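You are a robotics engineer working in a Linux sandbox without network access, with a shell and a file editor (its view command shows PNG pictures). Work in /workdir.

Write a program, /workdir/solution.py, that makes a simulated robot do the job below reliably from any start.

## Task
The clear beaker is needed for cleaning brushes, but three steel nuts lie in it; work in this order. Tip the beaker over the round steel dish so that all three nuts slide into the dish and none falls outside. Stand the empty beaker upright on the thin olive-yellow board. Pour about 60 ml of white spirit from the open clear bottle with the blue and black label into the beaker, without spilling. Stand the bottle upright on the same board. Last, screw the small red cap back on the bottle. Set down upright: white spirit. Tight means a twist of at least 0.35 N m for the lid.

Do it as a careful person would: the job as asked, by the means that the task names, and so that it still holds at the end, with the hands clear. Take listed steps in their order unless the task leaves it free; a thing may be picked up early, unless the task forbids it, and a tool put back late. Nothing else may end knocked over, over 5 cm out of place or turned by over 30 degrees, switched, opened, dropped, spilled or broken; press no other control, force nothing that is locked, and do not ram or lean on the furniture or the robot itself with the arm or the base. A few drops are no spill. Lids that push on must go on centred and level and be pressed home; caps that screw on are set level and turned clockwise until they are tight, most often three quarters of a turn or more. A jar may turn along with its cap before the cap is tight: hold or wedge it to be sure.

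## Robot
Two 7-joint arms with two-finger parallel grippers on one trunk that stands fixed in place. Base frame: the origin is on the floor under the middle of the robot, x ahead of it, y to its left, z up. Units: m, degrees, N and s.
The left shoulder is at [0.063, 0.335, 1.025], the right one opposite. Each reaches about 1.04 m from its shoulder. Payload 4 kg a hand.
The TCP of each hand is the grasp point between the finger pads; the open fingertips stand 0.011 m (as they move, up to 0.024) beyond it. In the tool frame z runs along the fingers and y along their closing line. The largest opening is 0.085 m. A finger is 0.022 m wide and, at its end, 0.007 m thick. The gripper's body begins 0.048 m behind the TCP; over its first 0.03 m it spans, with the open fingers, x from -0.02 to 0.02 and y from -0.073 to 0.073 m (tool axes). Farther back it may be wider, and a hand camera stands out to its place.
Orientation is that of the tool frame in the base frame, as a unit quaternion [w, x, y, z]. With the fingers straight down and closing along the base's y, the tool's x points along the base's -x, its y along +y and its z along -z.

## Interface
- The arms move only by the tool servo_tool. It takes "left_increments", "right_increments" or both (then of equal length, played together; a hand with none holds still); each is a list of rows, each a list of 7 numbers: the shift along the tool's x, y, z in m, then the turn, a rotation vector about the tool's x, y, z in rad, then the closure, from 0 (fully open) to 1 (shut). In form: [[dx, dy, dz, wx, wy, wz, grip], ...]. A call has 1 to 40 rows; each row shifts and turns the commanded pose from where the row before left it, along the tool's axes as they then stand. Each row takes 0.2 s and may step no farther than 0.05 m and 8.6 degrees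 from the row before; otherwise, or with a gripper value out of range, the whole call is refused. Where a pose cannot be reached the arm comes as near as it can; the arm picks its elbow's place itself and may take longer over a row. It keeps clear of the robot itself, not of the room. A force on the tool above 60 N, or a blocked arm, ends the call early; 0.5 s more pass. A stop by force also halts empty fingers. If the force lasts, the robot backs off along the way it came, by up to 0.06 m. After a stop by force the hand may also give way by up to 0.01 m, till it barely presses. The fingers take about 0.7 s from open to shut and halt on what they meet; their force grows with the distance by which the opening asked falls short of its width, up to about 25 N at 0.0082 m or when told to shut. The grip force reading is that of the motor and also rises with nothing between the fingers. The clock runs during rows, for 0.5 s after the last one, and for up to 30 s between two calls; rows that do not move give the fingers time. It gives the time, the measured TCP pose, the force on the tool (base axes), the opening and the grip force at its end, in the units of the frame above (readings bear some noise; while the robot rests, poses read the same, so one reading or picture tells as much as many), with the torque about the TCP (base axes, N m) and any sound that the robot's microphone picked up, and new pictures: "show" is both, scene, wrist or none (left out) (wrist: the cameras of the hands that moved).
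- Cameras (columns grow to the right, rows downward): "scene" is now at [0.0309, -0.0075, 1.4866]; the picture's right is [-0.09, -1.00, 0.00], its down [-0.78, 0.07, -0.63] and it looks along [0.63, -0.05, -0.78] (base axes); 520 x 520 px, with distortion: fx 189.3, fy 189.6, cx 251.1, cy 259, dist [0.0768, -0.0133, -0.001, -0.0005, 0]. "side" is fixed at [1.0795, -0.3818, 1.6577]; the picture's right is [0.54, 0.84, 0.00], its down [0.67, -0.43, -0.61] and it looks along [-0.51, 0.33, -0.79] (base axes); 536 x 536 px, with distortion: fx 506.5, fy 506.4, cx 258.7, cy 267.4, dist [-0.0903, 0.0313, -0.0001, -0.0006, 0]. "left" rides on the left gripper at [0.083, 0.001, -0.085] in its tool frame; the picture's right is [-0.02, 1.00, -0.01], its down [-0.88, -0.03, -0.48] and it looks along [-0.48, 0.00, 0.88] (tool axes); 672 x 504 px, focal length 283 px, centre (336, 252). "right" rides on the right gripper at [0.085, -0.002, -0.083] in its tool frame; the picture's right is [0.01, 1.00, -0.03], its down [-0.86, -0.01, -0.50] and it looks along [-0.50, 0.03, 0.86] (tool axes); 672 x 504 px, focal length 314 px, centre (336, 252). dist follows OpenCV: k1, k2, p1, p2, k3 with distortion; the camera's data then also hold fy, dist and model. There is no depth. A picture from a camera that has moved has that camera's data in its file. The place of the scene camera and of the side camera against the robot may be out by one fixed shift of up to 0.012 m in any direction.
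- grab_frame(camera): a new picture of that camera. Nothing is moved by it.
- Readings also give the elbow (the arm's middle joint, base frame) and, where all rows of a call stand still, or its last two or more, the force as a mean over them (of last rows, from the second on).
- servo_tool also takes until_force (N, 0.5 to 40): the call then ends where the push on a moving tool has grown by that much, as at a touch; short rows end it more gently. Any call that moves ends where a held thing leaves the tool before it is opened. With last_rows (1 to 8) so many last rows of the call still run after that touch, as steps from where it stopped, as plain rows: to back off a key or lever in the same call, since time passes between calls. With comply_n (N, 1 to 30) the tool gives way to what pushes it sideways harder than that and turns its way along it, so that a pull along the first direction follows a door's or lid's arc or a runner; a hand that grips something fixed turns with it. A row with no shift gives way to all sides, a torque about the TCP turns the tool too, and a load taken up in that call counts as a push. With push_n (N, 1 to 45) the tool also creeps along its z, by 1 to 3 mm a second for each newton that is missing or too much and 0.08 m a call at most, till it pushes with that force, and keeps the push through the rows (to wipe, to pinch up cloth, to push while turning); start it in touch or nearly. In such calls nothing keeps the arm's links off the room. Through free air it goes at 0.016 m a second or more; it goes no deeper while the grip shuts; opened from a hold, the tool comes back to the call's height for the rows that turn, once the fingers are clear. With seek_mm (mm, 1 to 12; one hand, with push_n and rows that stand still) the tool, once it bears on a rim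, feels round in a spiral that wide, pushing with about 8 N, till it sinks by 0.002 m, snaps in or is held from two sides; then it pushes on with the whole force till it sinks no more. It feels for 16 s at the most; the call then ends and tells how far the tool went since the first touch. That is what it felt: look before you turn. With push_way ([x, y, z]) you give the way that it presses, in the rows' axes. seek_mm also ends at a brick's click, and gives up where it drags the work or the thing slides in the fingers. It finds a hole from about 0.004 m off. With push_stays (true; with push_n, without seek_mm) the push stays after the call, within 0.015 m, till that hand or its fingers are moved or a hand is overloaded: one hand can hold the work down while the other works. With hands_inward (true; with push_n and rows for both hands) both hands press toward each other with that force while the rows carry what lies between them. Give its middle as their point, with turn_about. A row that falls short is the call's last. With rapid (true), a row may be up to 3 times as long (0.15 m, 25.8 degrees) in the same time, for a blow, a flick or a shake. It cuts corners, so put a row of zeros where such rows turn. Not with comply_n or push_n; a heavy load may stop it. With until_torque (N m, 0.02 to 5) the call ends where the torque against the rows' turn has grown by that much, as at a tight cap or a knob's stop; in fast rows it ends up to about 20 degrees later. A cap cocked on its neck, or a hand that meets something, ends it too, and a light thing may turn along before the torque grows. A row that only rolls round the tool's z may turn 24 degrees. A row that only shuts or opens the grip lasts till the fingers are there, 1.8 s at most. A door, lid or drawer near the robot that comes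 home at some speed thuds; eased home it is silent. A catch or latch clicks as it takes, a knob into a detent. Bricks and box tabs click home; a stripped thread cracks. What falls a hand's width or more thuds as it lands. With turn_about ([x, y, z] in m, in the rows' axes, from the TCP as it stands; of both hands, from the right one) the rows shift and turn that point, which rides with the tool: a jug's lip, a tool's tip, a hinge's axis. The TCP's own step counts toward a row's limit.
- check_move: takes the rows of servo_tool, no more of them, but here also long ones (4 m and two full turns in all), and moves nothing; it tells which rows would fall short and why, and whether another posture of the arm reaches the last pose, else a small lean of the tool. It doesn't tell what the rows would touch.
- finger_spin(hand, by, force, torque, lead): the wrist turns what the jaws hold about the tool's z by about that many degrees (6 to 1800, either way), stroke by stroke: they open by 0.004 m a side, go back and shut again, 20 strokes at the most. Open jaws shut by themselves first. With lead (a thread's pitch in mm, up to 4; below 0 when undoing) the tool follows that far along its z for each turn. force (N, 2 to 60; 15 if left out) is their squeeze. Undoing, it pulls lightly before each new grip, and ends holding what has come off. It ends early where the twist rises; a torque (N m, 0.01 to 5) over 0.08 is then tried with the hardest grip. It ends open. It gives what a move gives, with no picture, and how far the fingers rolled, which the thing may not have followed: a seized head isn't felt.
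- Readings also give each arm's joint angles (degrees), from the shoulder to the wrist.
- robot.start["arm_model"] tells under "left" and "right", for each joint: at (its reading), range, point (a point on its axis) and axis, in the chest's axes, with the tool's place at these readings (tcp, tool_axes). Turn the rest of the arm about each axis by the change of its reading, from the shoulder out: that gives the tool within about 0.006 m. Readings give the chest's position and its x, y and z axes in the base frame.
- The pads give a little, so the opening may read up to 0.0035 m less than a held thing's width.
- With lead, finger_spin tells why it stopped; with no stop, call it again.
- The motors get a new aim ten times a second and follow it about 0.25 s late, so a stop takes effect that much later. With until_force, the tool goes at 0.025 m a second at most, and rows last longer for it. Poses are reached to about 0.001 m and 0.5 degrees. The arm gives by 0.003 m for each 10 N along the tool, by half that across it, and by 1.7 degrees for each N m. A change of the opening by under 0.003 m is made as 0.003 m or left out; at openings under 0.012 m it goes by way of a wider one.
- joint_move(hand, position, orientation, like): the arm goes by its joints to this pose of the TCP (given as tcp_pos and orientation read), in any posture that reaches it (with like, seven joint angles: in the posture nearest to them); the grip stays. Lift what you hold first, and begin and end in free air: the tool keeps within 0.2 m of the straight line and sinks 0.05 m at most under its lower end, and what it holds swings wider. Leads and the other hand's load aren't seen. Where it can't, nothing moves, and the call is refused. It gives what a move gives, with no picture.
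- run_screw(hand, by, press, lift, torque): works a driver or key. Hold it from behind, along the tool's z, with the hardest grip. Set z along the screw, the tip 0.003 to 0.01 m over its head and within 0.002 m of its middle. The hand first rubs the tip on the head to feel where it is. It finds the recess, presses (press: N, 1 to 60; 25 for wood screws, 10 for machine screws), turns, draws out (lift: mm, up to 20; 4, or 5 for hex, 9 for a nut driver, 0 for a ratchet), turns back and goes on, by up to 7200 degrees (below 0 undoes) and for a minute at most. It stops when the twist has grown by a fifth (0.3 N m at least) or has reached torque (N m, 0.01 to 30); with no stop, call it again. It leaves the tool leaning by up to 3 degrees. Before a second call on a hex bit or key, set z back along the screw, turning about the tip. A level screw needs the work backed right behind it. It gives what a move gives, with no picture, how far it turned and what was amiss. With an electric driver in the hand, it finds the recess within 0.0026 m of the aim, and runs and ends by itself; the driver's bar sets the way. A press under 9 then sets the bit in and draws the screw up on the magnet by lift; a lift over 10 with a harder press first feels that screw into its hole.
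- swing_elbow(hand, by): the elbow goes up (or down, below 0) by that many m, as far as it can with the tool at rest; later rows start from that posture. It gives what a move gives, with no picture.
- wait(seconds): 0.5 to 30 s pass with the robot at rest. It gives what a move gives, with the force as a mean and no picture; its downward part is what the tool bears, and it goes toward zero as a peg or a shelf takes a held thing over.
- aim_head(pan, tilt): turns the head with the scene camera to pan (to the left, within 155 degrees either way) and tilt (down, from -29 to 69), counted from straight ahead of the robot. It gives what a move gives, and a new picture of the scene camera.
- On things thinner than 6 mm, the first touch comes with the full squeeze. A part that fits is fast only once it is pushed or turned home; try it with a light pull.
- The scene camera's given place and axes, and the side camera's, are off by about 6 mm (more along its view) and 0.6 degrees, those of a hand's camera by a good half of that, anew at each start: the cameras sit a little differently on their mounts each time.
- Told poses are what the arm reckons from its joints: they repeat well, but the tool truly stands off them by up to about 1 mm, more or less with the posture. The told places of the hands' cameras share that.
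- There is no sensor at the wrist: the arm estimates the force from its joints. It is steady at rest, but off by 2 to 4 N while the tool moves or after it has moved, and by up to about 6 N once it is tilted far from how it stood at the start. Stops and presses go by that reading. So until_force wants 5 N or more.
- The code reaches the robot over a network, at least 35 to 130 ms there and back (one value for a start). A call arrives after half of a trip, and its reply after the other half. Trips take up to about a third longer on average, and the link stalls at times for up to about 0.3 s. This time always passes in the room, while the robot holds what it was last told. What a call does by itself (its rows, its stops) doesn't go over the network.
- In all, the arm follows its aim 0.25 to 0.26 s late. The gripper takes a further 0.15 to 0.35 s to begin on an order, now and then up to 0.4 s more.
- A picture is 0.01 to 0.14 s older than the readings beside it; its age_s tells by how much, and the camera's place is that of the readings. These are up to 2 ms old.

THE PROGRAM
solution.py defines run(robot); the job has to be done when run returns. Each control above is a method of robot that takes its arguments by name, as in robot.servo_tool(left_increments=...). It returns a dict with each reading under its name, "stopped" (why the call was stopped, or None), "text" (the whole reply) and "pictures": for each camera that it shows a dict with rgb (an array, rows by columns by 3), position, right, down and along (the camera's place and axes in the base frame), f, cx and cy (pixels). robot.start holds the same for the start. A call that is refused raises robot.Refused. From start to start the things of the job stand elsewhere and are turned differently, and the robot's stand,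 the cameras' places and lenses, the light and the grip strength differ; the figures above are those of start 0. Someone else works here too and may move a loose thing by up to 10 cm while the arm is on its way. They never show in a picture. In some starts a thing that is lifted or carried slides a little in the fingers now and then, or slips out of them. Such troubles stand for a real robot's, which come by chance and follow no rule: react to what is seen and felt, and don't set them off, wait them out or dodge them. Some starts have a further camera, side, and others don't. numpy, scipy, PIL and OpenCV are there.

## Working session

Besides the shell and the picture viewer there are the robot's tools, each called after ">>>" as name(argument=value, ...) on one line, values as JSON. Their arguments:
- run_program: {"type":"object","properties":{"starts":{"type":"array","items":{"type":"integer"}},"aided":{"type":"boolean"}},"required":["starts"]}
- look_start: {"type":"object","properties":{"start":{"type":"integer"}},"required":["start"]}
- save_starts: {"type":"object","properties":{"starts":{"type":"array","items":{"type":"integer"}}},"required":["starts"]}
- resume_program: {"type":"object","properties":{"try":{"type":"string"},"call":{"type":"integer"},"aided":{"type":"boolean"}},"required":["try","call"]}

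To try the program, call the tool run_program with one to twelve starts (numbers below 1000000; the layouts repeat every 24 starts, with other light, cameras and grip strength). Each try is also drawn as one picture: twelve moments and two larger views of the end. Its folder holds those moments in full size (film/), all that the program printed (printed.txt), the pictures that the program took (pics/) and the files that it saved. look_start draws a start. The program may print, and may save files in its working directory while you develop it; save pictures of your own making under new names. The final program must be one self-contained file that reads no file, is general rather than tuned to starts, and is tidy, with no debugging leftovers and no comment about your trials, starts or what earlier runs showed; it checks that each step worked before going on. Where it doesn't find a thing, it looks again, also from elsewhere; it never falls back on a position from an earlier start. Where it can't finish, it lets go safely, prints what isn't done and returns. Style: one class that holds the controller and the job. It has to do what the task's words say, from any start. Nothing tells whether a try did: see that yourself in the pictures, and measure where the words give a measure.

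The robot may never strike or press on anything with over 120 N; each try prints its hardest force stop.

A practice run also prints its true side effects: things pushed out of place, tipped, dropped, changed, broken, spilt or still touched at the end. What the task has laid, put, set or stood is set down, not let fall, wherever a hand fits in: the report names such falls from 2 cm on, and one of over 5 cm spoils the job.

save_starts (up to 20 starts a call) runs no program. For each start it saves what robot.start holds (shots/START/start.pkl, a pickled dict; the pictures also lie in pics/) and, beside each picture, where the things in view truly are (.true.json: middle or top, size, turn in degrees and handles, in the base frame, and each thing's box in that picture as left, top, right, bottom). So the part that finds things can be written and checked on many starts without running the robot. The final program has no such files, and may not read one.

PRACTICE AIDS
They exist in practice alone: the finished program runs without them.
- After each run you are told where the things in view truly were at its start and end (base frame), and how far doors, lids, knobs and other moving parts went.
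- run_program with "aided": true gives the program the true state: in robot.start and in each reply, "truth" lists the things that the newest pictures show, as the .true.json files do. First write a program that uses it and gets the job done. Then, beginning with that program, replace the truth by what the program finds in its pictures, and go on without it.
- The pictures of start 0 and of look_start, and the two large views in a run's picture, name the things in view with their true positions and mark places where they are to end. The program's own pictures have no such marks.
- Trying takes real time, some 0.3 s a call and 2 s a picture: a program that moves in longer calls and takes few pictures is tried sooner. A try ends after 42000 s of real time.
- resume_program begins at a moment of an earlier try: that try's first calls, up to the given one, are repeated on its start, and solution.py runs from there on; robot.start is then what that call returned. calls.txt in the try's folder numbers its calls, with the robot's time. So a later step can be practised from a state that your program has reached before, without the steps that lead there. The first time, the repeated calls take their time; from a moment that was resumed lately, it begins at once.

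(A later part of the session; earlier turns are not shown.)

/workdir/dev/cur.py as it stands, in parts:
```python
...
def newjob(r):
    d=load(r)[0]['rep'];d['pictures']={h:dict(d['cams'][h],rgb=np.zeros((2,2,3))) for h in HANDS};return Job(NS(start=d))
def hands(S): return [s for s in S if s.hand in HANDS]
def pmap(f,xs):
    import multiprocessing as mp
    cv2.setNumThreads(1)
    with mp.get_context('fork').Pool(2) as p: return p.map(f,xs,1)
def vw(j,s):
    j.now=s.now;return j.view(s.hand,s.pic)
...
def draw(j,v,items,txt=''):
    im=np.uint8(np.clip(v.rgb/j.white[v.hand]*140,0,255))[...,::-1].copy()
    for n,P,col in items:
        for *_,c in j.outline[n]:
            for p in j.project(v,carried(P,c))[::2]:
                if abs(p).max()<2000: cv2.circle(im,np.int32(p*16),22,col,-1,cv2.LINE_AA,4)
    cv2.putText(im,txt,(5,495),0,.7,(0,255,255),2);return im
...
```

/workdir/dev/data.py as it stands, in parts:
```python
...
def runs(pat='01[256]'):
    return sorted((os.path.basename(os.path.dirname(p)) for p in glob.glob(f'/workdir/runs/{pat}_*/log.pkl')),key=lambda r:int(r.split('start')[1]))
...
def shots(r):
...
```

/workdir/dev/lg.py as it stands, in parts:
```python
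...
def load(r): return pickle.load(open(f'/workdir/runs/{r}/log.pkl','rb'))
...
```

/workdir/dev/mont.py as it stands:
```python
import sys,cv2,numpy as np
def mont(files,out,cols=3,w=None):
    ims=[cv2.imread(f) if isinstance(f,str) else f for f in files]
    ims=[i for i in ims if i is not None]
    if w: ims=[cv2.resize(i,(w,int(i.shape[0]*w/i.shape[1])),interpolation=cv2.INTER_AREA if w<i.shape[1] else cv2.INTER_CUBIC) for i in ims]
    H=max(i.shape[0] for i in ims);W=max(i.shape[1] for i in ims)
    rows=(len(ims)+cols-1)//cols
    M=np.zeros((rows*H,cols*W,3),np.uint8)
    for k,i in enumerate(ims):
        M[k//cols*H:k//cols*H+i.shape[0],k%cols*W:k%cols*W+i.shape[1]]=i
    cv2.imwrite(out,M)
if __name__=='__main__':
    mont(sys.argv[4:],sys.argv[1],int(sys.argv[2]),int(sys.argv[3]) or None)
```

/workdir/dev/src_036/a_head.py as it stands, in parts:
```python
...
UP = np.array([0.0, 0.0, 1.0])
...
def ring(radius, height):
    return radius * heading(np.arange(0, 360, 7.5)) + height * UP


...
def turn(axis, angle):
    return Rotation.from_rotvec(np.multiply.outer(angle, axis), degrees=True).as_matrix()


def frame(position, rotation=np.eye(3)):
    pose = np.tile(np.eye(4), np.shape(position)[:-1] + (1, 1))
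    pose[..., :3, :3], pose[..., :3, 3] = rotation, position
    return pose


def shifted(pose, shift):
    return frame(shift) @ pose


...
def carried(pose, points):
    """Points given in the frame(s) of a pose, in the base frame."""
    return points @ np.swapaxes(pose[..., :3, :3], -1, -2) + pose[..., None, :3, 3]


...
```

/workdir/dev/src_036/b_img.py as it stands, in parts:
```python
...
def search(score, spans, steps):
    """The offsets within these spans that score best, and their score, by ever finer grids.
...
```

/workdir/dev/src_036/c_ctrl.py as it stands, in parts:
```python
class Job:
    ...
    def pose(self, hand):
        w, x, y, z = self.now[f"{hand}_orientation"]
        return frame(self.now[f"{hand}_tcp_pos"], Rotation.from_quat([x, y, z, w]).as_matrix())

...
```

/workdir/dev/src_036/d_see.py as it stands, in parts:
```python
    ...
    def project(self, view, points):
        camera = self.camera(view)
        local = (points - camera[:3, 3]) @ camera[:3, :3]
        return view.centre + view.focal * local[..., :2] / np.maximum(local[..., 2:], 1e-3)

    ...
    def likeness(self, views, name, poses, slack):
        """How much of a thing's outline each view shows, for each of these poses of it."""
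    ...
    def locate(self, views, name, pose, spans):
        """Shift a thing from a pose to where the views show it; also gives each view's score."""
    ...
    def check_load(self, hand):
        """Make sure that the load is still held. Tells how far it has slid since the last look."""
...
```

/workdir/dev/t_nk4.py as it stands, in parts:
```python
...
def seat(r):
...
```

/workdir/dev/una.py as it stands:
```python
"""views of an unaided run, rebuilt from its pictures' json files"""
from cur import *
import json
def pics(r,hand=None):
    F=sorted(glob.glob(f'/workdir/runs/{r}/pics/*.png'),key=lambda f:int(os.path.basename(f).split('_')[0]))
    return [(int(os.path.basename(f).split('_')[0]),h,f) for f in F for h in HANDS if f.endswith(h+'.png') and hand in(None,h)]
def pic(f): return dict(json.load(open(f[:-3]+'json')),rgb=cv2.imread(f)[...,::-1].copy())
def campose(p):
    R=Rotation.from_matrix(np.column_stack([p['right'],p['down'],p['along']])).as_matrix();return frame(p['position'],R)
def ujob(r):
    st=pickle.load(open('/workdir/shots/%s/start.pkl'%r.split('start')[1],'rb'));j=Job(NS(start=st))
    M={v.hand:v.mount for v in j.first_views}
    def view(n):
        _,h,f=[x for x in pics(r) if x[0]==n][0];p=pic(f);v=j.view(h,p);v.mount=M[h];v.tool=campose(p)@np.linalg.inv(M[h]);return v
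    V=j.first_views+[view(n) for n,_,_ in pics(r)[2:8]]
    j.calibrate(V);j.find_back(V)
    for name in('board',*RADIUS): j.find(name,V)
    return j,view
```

View /tmp/a.png

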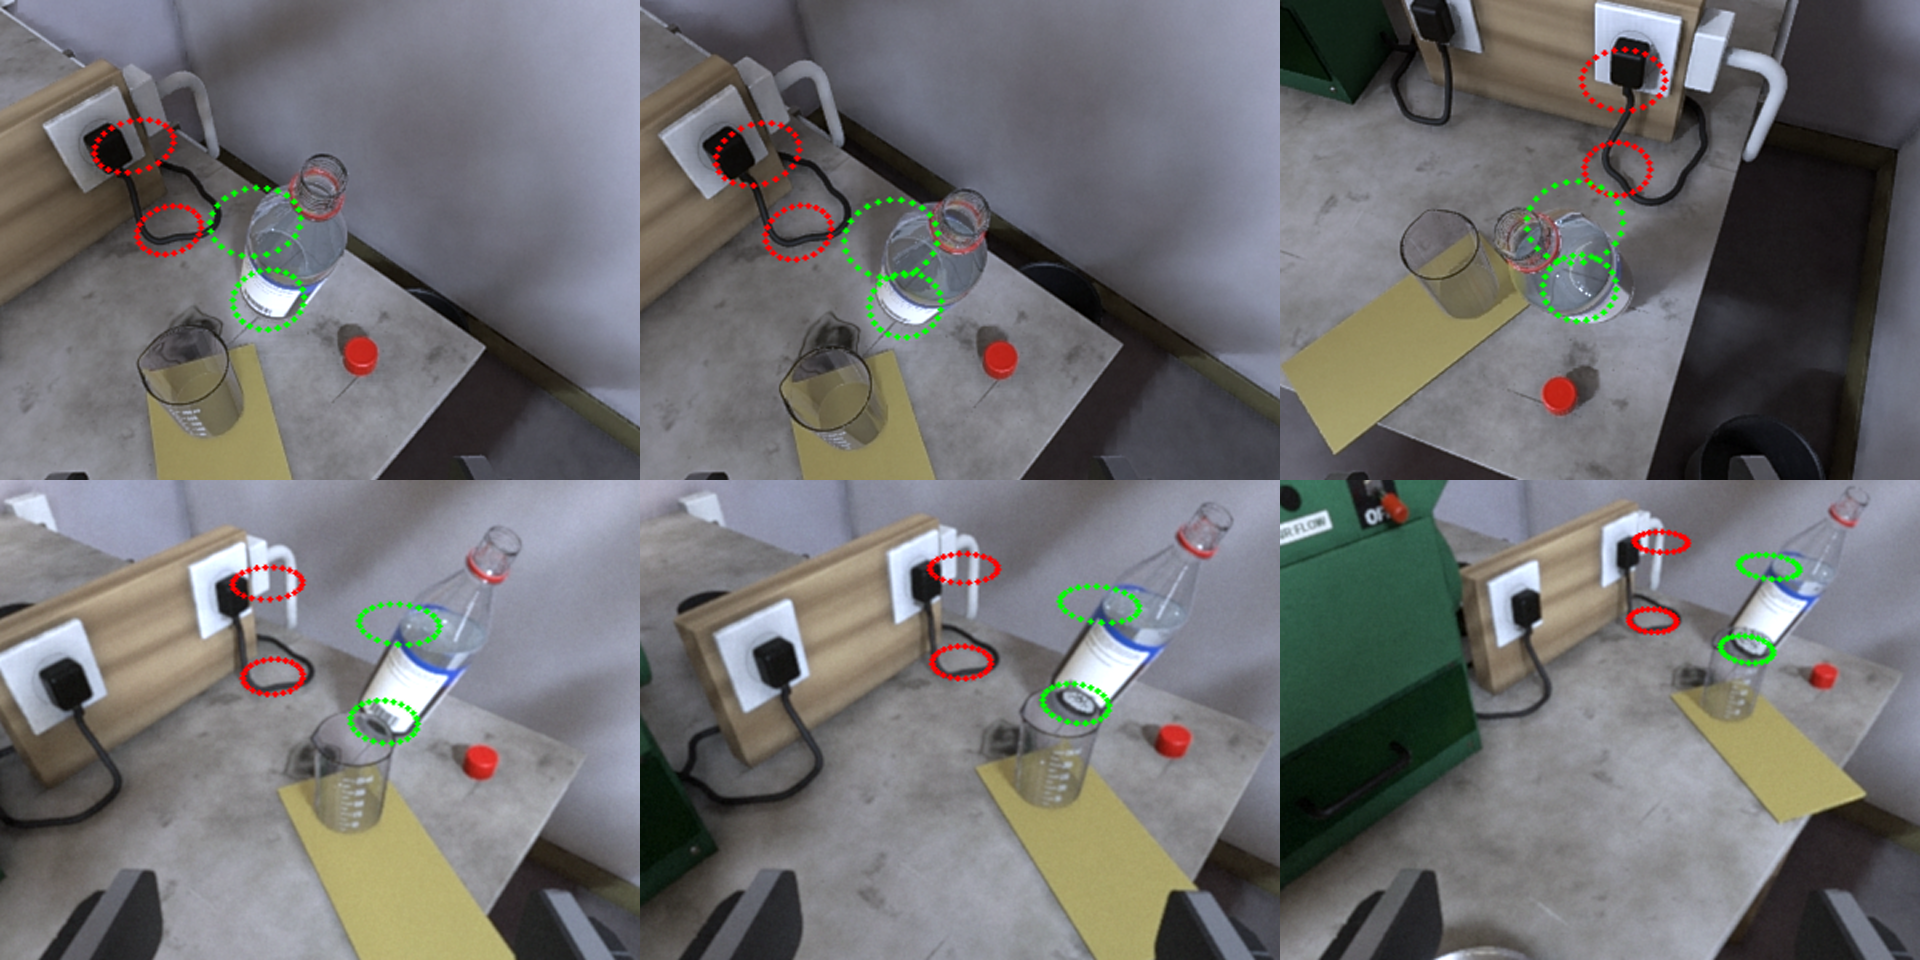

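```bash
cd /workdir/dev && cat > t_302.py <<'E'
from una import *
np.set_printoptions(precision=3,suppress=True,linewidth=200)
j,view=ujob('036_start302');A=[]
for ns in [(135,137,139,142,144,146),(160,162,165,167,169,171),(185,187,189,192,194,196)]:
    V=[view(n) for n in ns]
    p,sc=j.locate(V,'bottle',frame([.854,-.249,j.bench]),(.2,.2));print(p,sc)
    q,sc=j.locate(V,'bottle',frame([.677,-.246,j.bench]),(.012,.012));print('   ',q,sc)
    print('   ',j.locate(V,'collar',frame([.67,-.26,j.bench]),(.2,.2)))
    A+=[draw(j,v,[('bottle',frame(p),(0,0,255)),('bottle',frame(q),(0,255,0))])[30:330,220:520] for v in V[::2]+V[3:4]]
mont(A,'/tmp/a.png',4,400)
E
python t_302.py
```

```text
[ 0.856 -0.249  0.766] [0.105 0.093 0.038 0.252 0.293 0.276]
    [ 0.7   -0.267  0.764] [0.064 0.029 0.147 0.155 0.219 0.127]
    (array([ 0.662, -0.208,  0.762]), array([0.353, 0.268, 0.222, 0.008, 0.   , 0.001], dtype=float32))
[ 0.855 -0.249  0.767] [0.119 0.104 0.018 0.252 0.291 0.284]
    [ 0.7   -0.267  0.764] [0.07  0.031 0.149 0.146 0.223 0.107]
    (array([ 0.662, -0.208,  0.762]), array([0.341, 0.308, 0.222, 0.007, 0.   , 0.   ], dtype=float32))
[ 0.857 -0.255  0.763] [0.167 0.097 0.04  0.256 0.279 0.289]
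    [ 0.661 -0.232  0.764] [0.017 0.052 0.135 0.122 0.162 0.143]
    (array([ 0.642, -0.225,  0.766]), array([0.002, 0.001, 0.334, 0.011, 0.006, 0.002], dtype=float32))
```

View /tmp/a.png

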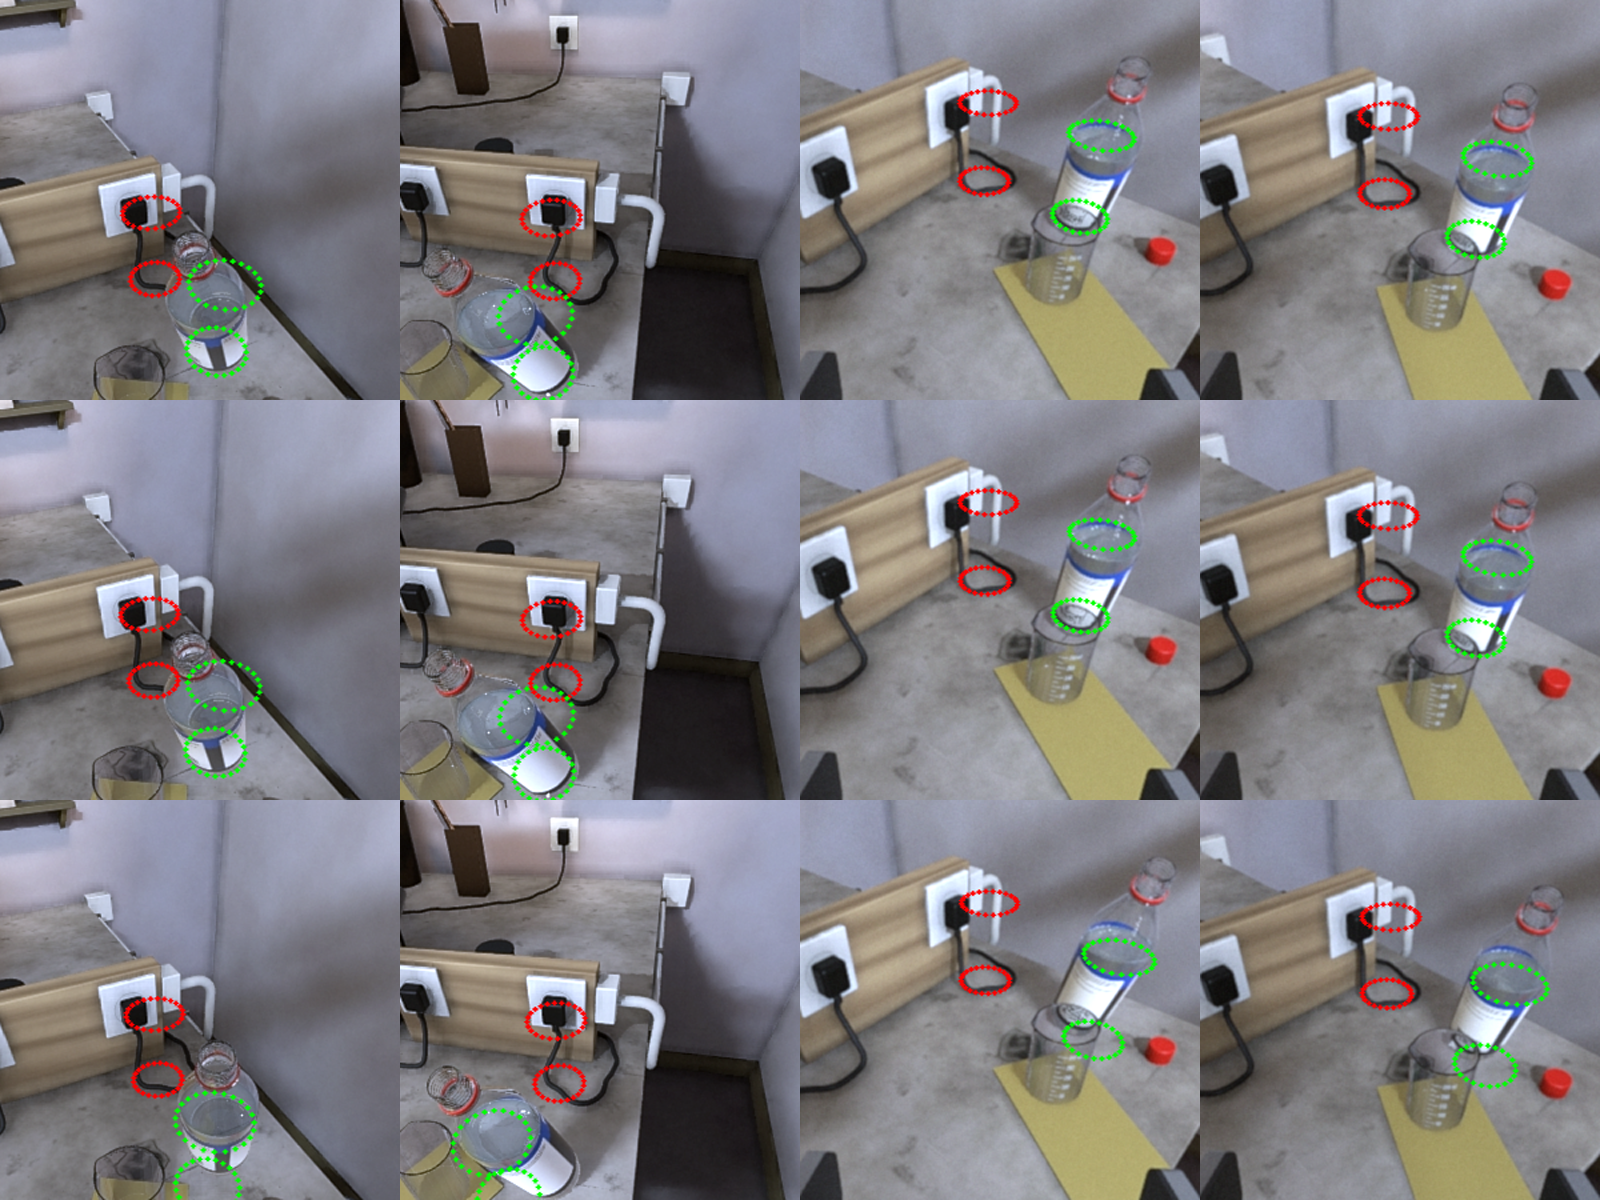

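```bash
cd /workdir/dev; cat > t_302.py <<'E'
from una import *
np.set_printoptions(precision=3,suppress=True,linewidth=200)
j,view=ujob('036_start302');A=[]
v0=view(86);seat=np.linalg.inv(v0.tool)@frame([.764,-.285,j.bench+.046]);print(carried(np.linalg.inv(seat),np.zeros((1,3))))
j.outline['all']=j.outline['bottle']+j.outline['neck']
for n in(86,89,92):
    v=view(n);j.load['right']=NS(name='bottle',seat=seat.copy(),slid=0.);j.look=lambda h:v;j.now=dict(j.now,right_grip_width=.067)
    try: print(j.check_load('right'),j.load['right'].slid)
    except Exception as e: print(e)
    def poses(o): return v.tool@frame(o[:,:3]*0,turn([0,1,0],o[:,3])@turn(UP,o[:,4]))@seat@frame(o[:,:3])
    o,s=search(lambda o,c:j.likeness([v],'all',poses(o),.002*c+.0003)[0],[.008,.008,.09,20,6],[.004,.004,.004,2,3]);P=poses(o[None])[0];print(n,o,s,P[:3,3]-j.bench*UP)
    A.append(draw(j,v,[('bottle',v.tool@j.load['right'].seat,(0,0,255)),('all',P,(0,255,0))]))
mont(A,'/tmp/a.png',3,640)
E
python t_302.py; awk '{printf "%s:%s:%s ", $1,$2,substr($4,1,1)}' ../runs/036_start309/calls.txt | grep -o " 17[0-9]:.* 225:"; ls ../runs/036_start309/pics | grep png | sort -n | tail -32 | tr '\n' ' '
```

```text
[[-0.001 -0.002  0.1  ]]
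0.0 [0. 0.]
86 [-0.015  0.007 -0.052 -1.693  7.628] 0.15402578134752629 [ 0.744 -0.259 -0.003]
the bottle has slipped from the fingers
89 [ 0.006 -0.    -0.047  2.965 -0.217] 0.16943553979586062 [ 0.733 -0.275 -0.001]
0.012171195928260296 [ 0.012 -0.002]
92 [-0.013  0.001 -0.078 16.718 -5.098] 0.32365471706256216 [ 0.702 -0.274  0.007]
 170:183.3:g 171:184.7:s 172:185.8:w 173:185.9:g 174:186.1:g 175:186.2:g 176:186.3:g 177:190.4:s 178:190.5:g 179:192.6:s 180:195.9:j 181:197.7:s 182:197.8:g 183:200.2:s 184:200.3:g 185:200.5:g 186:204.3:s 187:206.4:s 188:208.6:s 189:209.6:s 190:211.6:s 191:211.7:g 192:217.7:j 193:222.1:j 194:228.2:j 195:228.2:g 196:229.8:j 197:229.9:g 198:240.8:j 199:240.9:g 200:245.5:j 201:245.8:g 202:248.0:j 203:248.1:g 204:250.7:j 205:250.8:g 206:256.2:j 207:263.1:j 208:263.2:g 209:265.4:s 210:265.5:g 211:267.9:s 212:269.9:s 213:270.9:s 214:272.9:s 215:273.0:g 216:274.7:s 217:274.8:g 218:275.0:g 219:278.9:s 220:280.9:s 221:282.6:s 222:283.6:s 223:285.6:s 224:285.7:g 225:
194_left.png 195_left.png 196_left.png 197_left.png 200_right.png 204_right.png 206_right.png 207_left.png 215_right.png 220_right.png 222_right.png 225_right.png 227_left.png 229_left.png 231_left.png 235_right.png 237_right.png 243_right.png 245_right.png 246_left.png 253_right.png 258_left.png 260_left.png 268_right.png 270_right.png 272_right.png 276_right.png 279_right.png 282_right.png 284_right.png 325_left.png 326_right.png 
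```

View /tmp/a.png

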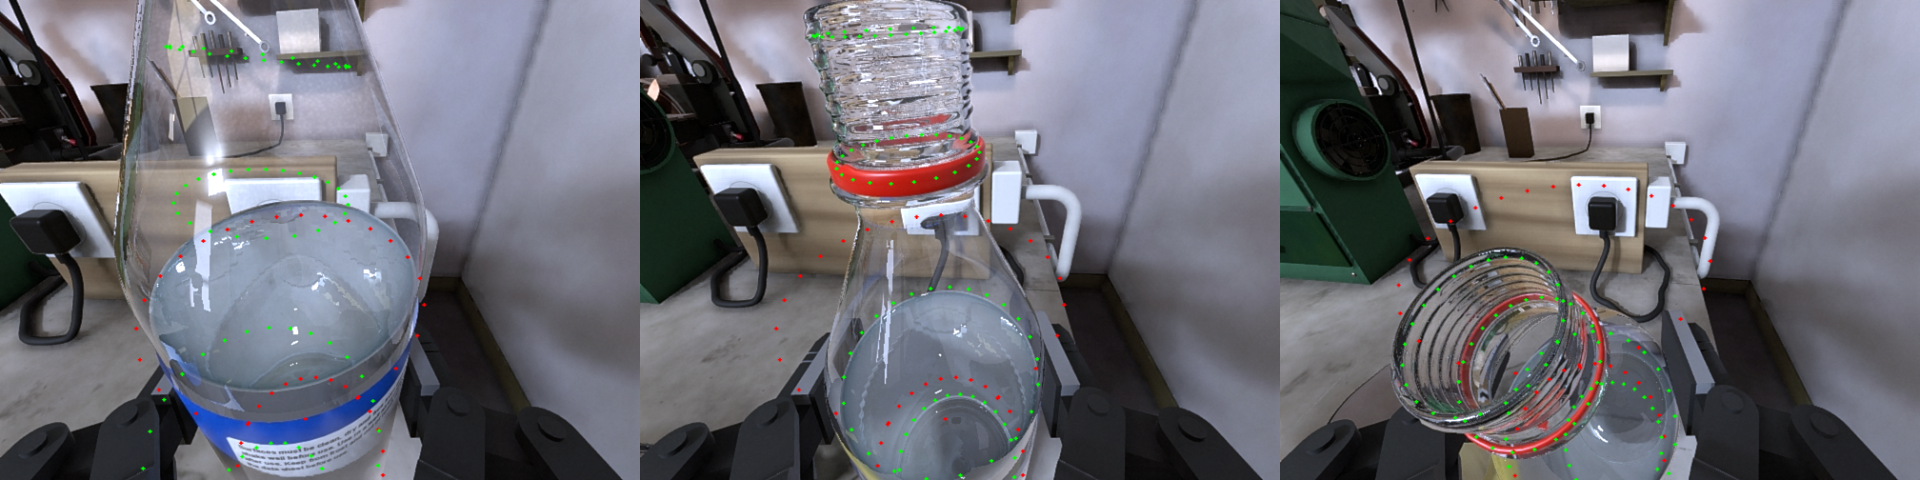

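```bash
cd /workdir/dev; ls ../runs/036_start309/pics | grep png | sort -n | tail -34 | head -22 | tr '\n' ' '; cat > t_309.py <<'E'
from una import *
np.set_printoptions(precision=3,suppress=True,linewidth=200)
j,view=ujob('036_start309');A=[];P=np.array([.837,-.199,j.bench+.004])
for n in(215,237,253):
    v=view(n);p,s=j.locate([v],'bottle',frame(P),(.008,.008));q,t=j.locate([v],'bottle',frame(P),(.11,.11));print(n,p,s,q,t)
    A.append(draw(j,v,[('bottle',frame(q),(0,0,255)),('bottle',frame(p),(0,255,0))]))
mont(A,'/tmp/a.png',3,640)
E
python t_309.py
```

```text
190_left.png 191_left.png 194_left.png 195_left.png 196_left.png 197_left.png 200_right.png 204_right.png 206_right.png 207_left.png 215_right.png 220_right.png 222_right.png 225_right.png 227_left.png 229_left.png 231_left.png 235_right.png 237_right.png 243_right.png 245_right.png 246_left.png 215 [ 0.851 -0.2    0.755] [0.092] [ 0.878 -0.191  0.755] [0.56]
237 [ 0.85  -0.207  0.756] [0.077] [ 0.879 -0.191  0.755] [0.571]
253 [ 0.836 -0.2    0.755] [0.574] [ 0.836 -0.2    0.755] [0.574]
```

View /tmp/a.png

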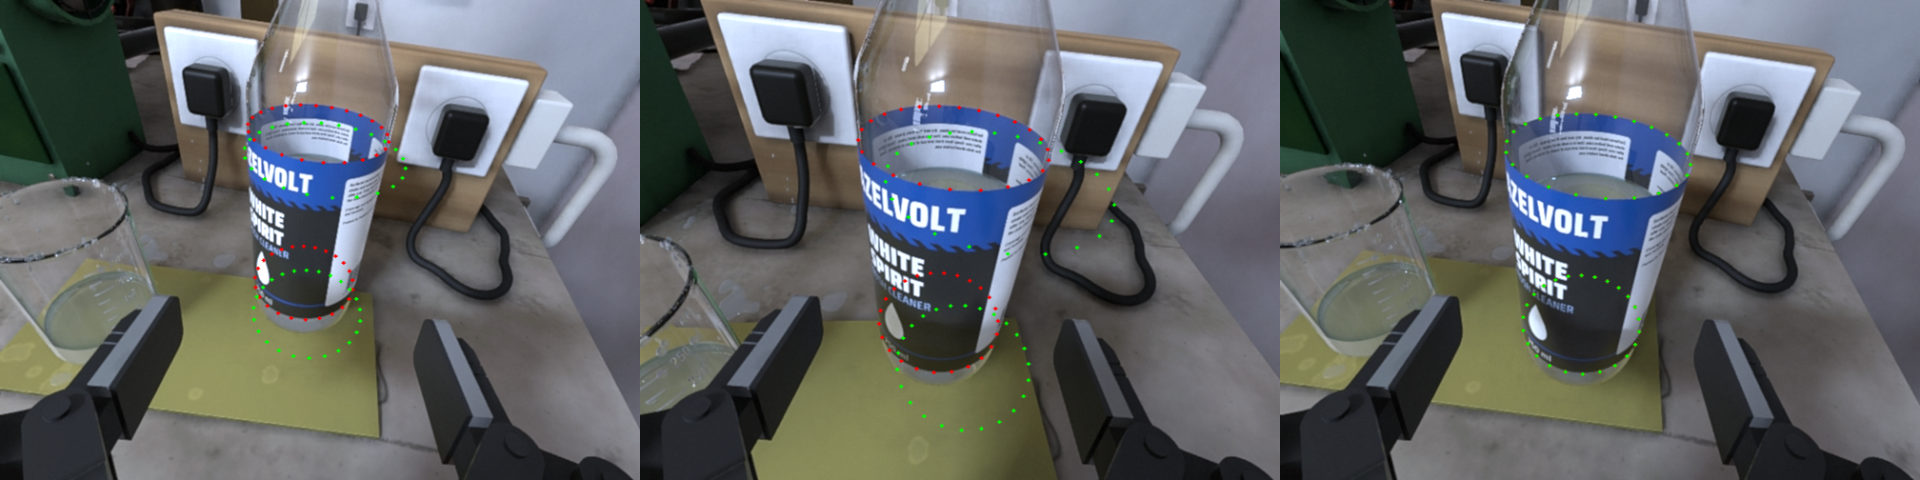

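```bash
cd /workdir/runs/036_start309/pics && python ../../../dev/mont.py /tmp/a.png 3 600 197_left.png 200_right.png 204_right.png 206_right.png 207_left.png 246_left.png
```

```text
(no output)
```

View /tmp/a.png

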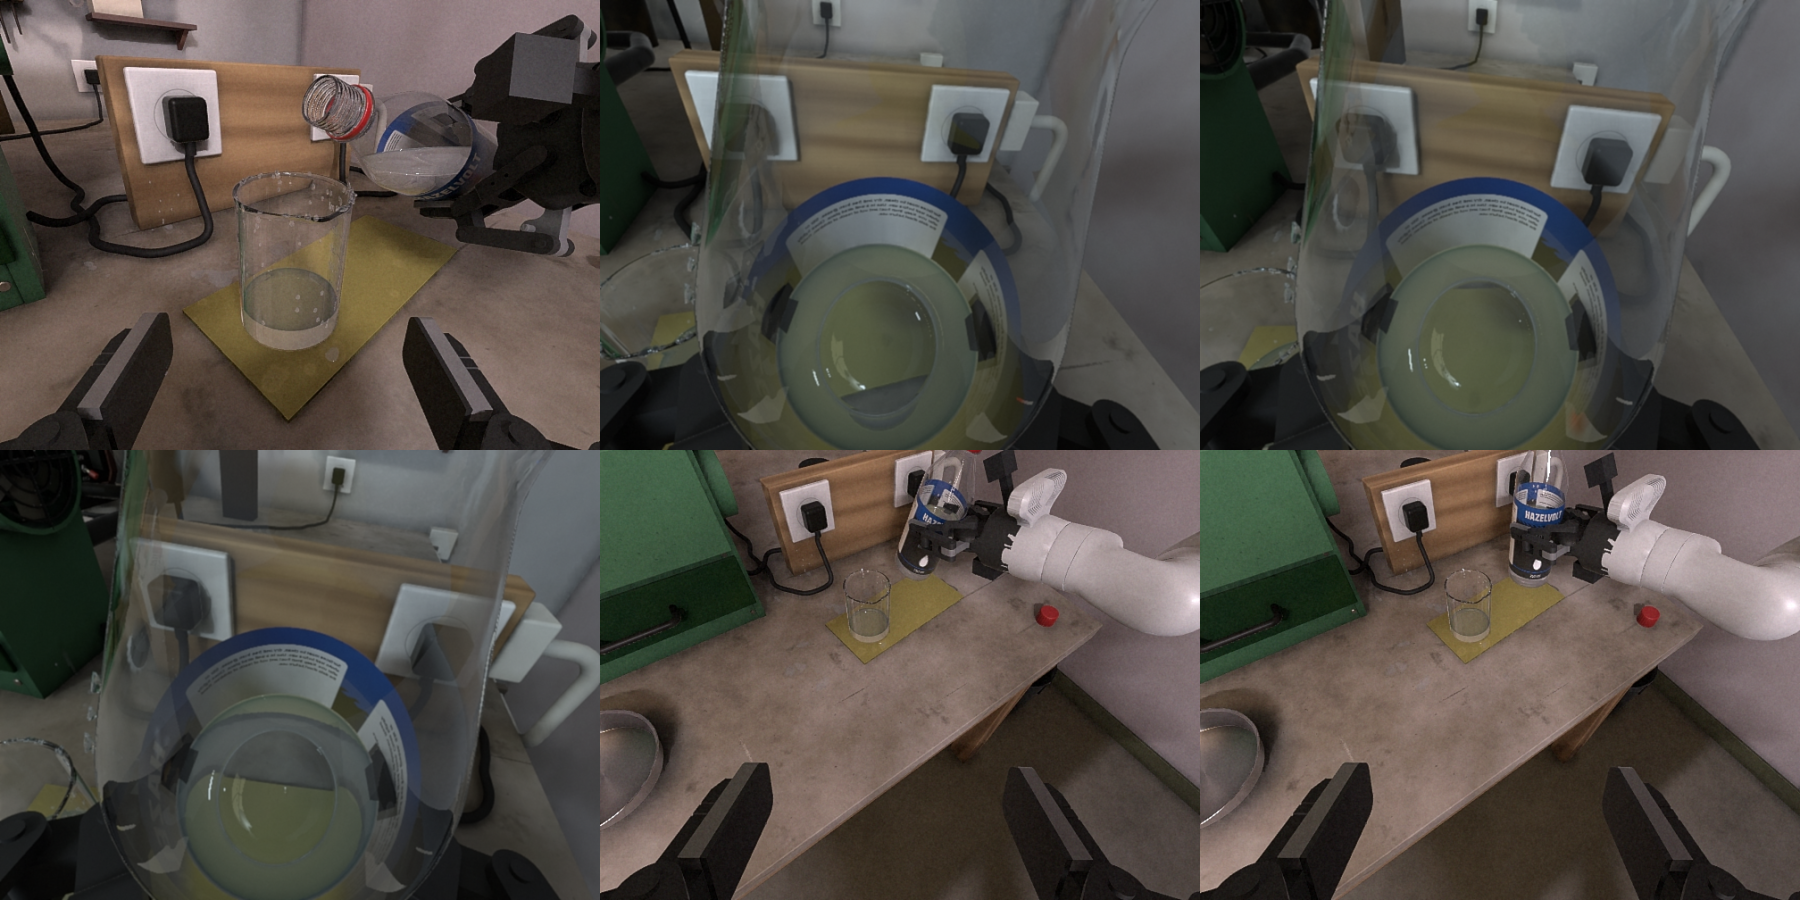

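```bash
cd /workdir/dev; cat > t_pv.py <<'E'
from una import *
np.set_printoptions(precision=2,suppress=True,linewidth=200)
def fit(j,view,seat,width,name='bottle'):
    tool=view.tool@np.diag([1,(width+.0025)/.076 if name=='bottle' else 1,1,1])
    axes=np.array([seat[:3,2],np.cross([0,1,0],seat[:3,2])])
    def seats(o): return frame(0*o,turn([0,1,0],o[:,2]))@shifted(seat,o[:,:2]@axes)
    def raw(o,c): return j.likeness([view],name,tool@seats(o),.0015*c+.0003)[0]
    def score(o,c): return raw(o,c)*np.exp(-np.sum((o/[.12,.02,60])**2,axis=1))
    o,s=search(score,[.051,.006,24],[.003,.003,2]);o2,s2=search(score,[.051,.009,0],[.003,.003,1e-9]);s0=search(score,[0,0,0],[.0007,.0007,1e-9])[1]
    return [*(o*[1e3,1e3,1]),s,*(o2[:2]*1e3),s2,s0]
def one(r):
    L=load(r);ST={e['n']:e.get('state') for e in L};j=newjob(r);out=[]
    for s in hands(shots(r)):
        if s.hand=='right' and s.tag.endswith('check_load/look') and 'bottle' in s.T:
            vars(j).update(pickle.loads(ST[s.n-1]));l=j.load['right']
            if l.name!='bottle': continue
            v=vw(j,s);P=v.tool@l.seat
            out.append((r,s.n,np.array([np.degrees(np.arccos(min(1,P[2,2]))),s.T['bottle']['tilt'],*fit(j,v,l.seat,s.now['right_grip_width'])])))
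    return out
if __name__=='__main__':
    t0=time.time();R=sum(pmap(one,runs('02[67]')+runs('031')),[]);pickle.dump(R,open('/tmp/pv.pkl','wb'));print(len(R),(time.time()-t0)*2/len(R))
    for r,n,a in R:
        if abs(a[4])>4 and a[5]>1.15*a[9]: print(r[9:],n,a)
    for r,ns,n0,p in(('036_start309',(200,204,206),None,(.821,-.359)),('036_start302',(86,89),86,(.764,-.285))):
        j,view=ujob(r);n0=n0 or [n for n,_,_ in pics(r,'right')][6];seat=np.linalg.inv(view(n0).tool)@frame([*p,j.bench+.046])
        for n in(n0,*ns): print(r,n,np.array(fit(j,view(n),seat,.067)))
E
time python t_pv.py
```

```text
246 0.1872145315495933
97 67 [  0.     1.   -10.09  -1.21  -4.62   0.23  -6.16  -2.81   0.17   0.16]
97 70 [ 0.17  0.   -8.44 -0.27 -4.91  0.23 -3.65 -2.25  0.17  0.15]
97 72 [ 0.13  1.   -9.12 -0.64 -4.9   0.24 -5.5  -3.03  0.17  0.15]
98 63 [  0.11   0.   -14.73   0.78 -10.45   0.2   -7.7   -4.01   0.14   0.13]
98 66 [  0.21   0.   -14.51   1.79 -11.21   0.22  -5.92  -3.4    0.16   0.12]
98 69 [  0.25   0.    -7.51   4.82 -10.38   0.21  -2.2   -0.73   0.15   0.16]
98 72 [60.08 60.    3.2  -3.07  5.45  0.24  5.83  2.1   0.21  0.15]
103 65 [ 0.    0.   -8.63  4.28 -9.37  0.19 -5.35 -1.81  0.15  0.16]
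103 68 [  0.21   0.   -12.14   1.69  -8.39   0.19  -5.59  -2.14   0.16   0.14]
104 65 [ 0.26  0.   -8.27  1.51 -5.14  0.2  -9.04 -2.83  0.14  0.15]
104 68 [  0.27   0.   -21.09   2.01 -15.04   0.18  -7.56  -2.5    0.13   0.12]
104 70 [  0.26   0.   -17.6    4.35 -15.02   0.17  -9.    -3.     0.12   0.14]
105 151 [59.92 59.   -2.61 -4.36  4.47  0.26 -0.7  -0.4   0.23  0.22]
106 65 [  0.     0.   -10.29   0.6   -7.84   0.23  -9.1   -5.1    0.14   0.15]
106 68 [  0.1    0.   -11.31  -0.2   -7.92   0.23  -8.95  -5.23   0.14   0.15]
106 70 [  0.16   0.   -10.1    0.73  -7.76   0.23  -4.99  -3.01   0.16   0.15]
106 72 [  0.06   0.   -10.23   0.3   -7.93   0.22  -2.02  -1.97   0.14   0.14]
110 90 [  0.09   0.   -15.07   3.36 -13.08   0.18   3.6    0.42   0.16   0.13]
110 93 [  0.11   0.   -17.73   2.54 -13.24   0.17   3.11   0.83   0.18   0.13]
110 99 [59.79 60.   -9.02 -5.8   4.79  0.18 -5.89 -1.18  0.16  0.08]
112 65 [  0.02   0.   -15.23   0.   -10.55   0.2   -5.67  -3.72   0.14   0.11]
112 69 [  0.09   0.   -11.81   2.99 -11.23   0.2    2.73   0.35   0.16   0.15]
112 71 [  0.25   0.   -10.85   3.18 -11.22   0.2    0.07  -0.15   0.16   0.15]
203 72 [  0.16   0.   -12.12   1.6   -8.74   0.2   -6.72  -3.     0.15   0.16]
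203 74 [ 0.09  0.    8.7  -3.91  7.06  0.23 -3.61 -1.07  0.19  0.18]
232 65 [ 0.02  0.   -8.18 -0.64 -5.69  0.23  4.5   0.43  0.21  0.12]
232 69 [ 0.11  0.   -3.29 -6.    4.48  0.23  1.03  0.48  0.2   0.19]
232 71 [  0.1    0.   -12.03  -1.81  -5.02   0.23   1.84   0.87   0.17   0.16]
232 74 [60.09 60.   -5.42 -6.58  4.12  0.23 -2.93 -2.14  0.21  0.15]
236 67 [  0.09   0.   -15.71   1.79  -9.5    0.17 -17.11  -5.63   0.14   0.11]
236 70 [  0.11   0.   -24.93  -3.65 -10.     0.16 -18.21  -6.06   0.14   0.13]
236 72 [  0.3    0.   -15.92   1.87 -10.11   0.18 -11.48  -3.4    0.14   0.1 ]
241 247 [ 0.37 11.   -0.08 -1.93 12.21  0.31  1.09 -2.13  0.23  0.22]
241 256 [ 0.53 11.   -0.07 -1.72 12.18  0.32  1.13 -1.68  0.24  0.24]
241 259 [60.41 56.    1.53  1.64 13.15  0.21 -0.01 -3.07  0.13  0.12]
241 265 [ 0.21 11.    0.06 -1.64 12.14  0.33  1.   -2.04  0.26  0.24]
241 274 [ 0.21 11.   -0.06 -1.47 11.93  0.33  1.47 -0.65  0.23  0.24]
241 277 [60.24 56.   -1.21 -3.68 11.38  0.16  0.27 -3.66  0.13  0.12]
258 95 [ 0.07  0.    7.84 -3.01  4.72  0.22 -4.93 -2.28  0.2   0.15]
258 103 [60.05 60.    2.7  -3.63  5.47  0.27  4.42  0.78  0.25  0.17]
036_start309 75 [-45.62   2.68   1.22   0.43 -44.47   1.49   0.39   0.04]
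036_start309 200 [-57.72  -4.79 -19.94   0.23  15.96   0.39   0.17   0.03]
036_start309 204 [ 41.65  -2.92 -14.29   0.21  16.17   0.59   0.16   0.03]
036_start309 206 [-53.3    0.2  -22.47   0.21  14.88  -1.41   0.16   0.03]
036_start302 86 [-14.04   4.53 -13.48   0.19  -8.1   -3.     0.14   0.12]
036_start302 86 [-14.04   4.53 -13.48   0.19  -8.1   -3.     0.14   0.12]
036_start302 89 [-43.37   2.03   5.5    0.12 -30.53  -5.25   0.07   0.02]
real	0m58.452s
user	1m17.980s
sys	0m1.400s
```

```bash
cd /workdir/dev && cat > t_pv2.py <<'E'
from una import *
np.set_printoptions(precision=2,suppress=True,linewidth=200)
def fit(j,view,tool,seat,name):
    def poses(o): return tool@frame(np.outer(o[:,1],[0,1,0]),turn([0,1,0],o[:,0]))@seat@frame(np.outer(o[:,2],UP))
    def score(o,c): return j.likeness([view],name,poses(o),.002*c+.0003)[0]-20*np.abs(o[:,2])
    o,s=search(score,[26,.012,0],[2,.004,.004]);return o[0],s,poses(o[None])[0]
def both(j,v,tool,seat,txt):
    j.outline['collar']=[('pink','on',ring(.0154,.2212))];j.outline['all']=j.outline['bottle']+j.outline['collar']
    F=[fit(j,v,tool,seat,n) for n in('bottle','collar','all')]
    return txt,np.array([f[:2] for f in F]).ravel(),j.project(v,carried(tool@seat,.2212*UP))[0].round(),draw(j,v,[('all',F[2][2],(0,255,0))],txt)
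def one(r):
    L=load(r);ST={e['n']:e.get('state') for e in L};j=newjob(r)
    for s in hands(shots(r)):
        if s.hand=='left' and s.tag.endswith('stand_bottle/put_on_board/look'):
            vars(j).update(pickle.loads(ST[s.n-1]));v=vw(j,s)
            return both(j,v,j.pose('right'),j.load['right'].seat,r[9:])
if __name__=='__main__':
    R=[x for x in pmap(one,runs('02[67]')+runs('03[15]')) if x]
    j,view=ujob('036_start309');n0=[n for n,_,_ in pics('036_start309','right')][4:9];print(n0,[view(n).tool[2,3]-j.bench for n in n0])
    seat=np.linalg.inv(view(n0[2]).tool)@frame([.821,-.359,j.bench+.046])
    R.append(both(j,view(207),view(206).tool,seat,'309'))
    for x in R: print(*x[:3])
    mont([x[3] for x in R[-8:]]+[cv2.imread(f) for n,_,f in pics('036_start309','right') if n in n0[1:]],'/tmp/a.png',4,480)
E
time python t_pv2.py
```

```text
[58, 72, 75, 81, 84] [np.float64(0.34881018817599074), np.float64(0.21039682770348878), np.float64(0.10028031202671794), np.float64(0.14584228025642132), np.float64(0.1454725158580168)]
97 [-0.14  0.44  0.68  0.39  0.34  0.38] [469.  72.]
98 [0.21 0.48 0.6  0.4  0.12 0.36] [608. 163.]
99 [ 0.98  0.56  0.3   0.33 -0.09  0.44] [481.  23.]
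100 [-0.88  0.57  0.8   0.41  0.    0.46] [454.  58.]
101 [-0.63  0.47  0.78  0.36  0.71  0.36] [526.  75.]
102 [ 0.4   0.47  0.42  0.31 -0.45  0.36] [634.  67.]
103 [-0.42  0.46  1.4   0.41  0.76  0.37] [513.  55.]
104 [0.75 0.4  0.93 0.37 0.89 0.34] [570. 108.]
105 [2.01 0.46 1.81 0.4  1.62 0.37] [401.  64.]
106 [-1.83  0.24 -0.25  0.43 -0.33  0.3 ] [258.  74.]
108 [-3.84  0.31  0.27  0.61  0.23  0.34] [368. 198.]
109 [0.2  0.45 1.03 0.2  0.13 0.29] [642.  25.]
110 [ 1.75  0.39 -0.03  0.46 -0.03  0.31] [537. 148.]
111 [-0.07  0.51  1.46  0.28  0.29  0.39] [466.  14.]
112 [0.29 0.43 0.5  0.48 0.26 0.36] [342.  97.]
113 [ -0.48   0.6  -28.52   0.    -0.87   0.4 ] [453. -46.]
115 [-0.28  0.55 -0.24  0.2  -0.03  0.4 ] [613.  33.]
116 [1.55 0.43 1.73 0.41 0.89 0.31] [485. 117.]
117 [-0.68  0.49 27.21  0.   -0.76  0.32] [389. -27.]
118 [-0.17  0.51  0.89  0.38  0.12  0.42] [359.  51.]
119 [-1.67  0.41  0.08  0.34 -1.07  0.28] [607.  63.]
200 [1.03 0.41 1.02 0.44 1.06 0.34] [572.  93.]
201 [-0.3   0.56 -0.22  0.39 -0.5   0.46] [388.  33.]
202 [-2.76  0.33  1.67  0.47  1.71  0.3 ] [247.  53.]
203 [1.09 0.43 0.75 0.43 0.75 0.38] [458.  44.]
204 [ 1.77  0.36 -0.11  0.56 -0.05  0.37] [427. 149.]
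206 [ 0.46  0.35  0.    0.41 -0.26  0.3 ] [597. 142.]
207 [ 0.5   0.53 14.38  0.    0.5   0.35] [457. -11.]
219 [-0.99  0.5   2.52  0.27  1.09  0.32] [459.  -1.]
221 [0.95 0.46 0.65 0.35 0.76 0.34] [608.  51.]
222 [0.73 0.51 1.38 0.3  0.9  0.42] [609.  24.]
232 [1.75 0.41 0.34 0.47 0.35 0.35] [347. 131.]
236 [0.03 0.44 2.2  0.46 1.88 0.38] [515.  93.]
240 [-0.12  0.46  1.02  0.13 -0.5   0.31] [652.  66.]
241 [-0.45  0.44  1.22  0.34  0.95  0.36] [473. 126.]
255 [  1.11   0.58 -28.52   0.     1.11   0.38] [451. -40.]
258 [0.94 0.44 0.83 0.42 0.61 0.37] [505.  65.]
309 [-26.83   0.13 -28.52   0.   -26.83   0.09] [ 347. -114.]
real	0m20.679s
user	0m23.397s
sys	0m0.459s
```

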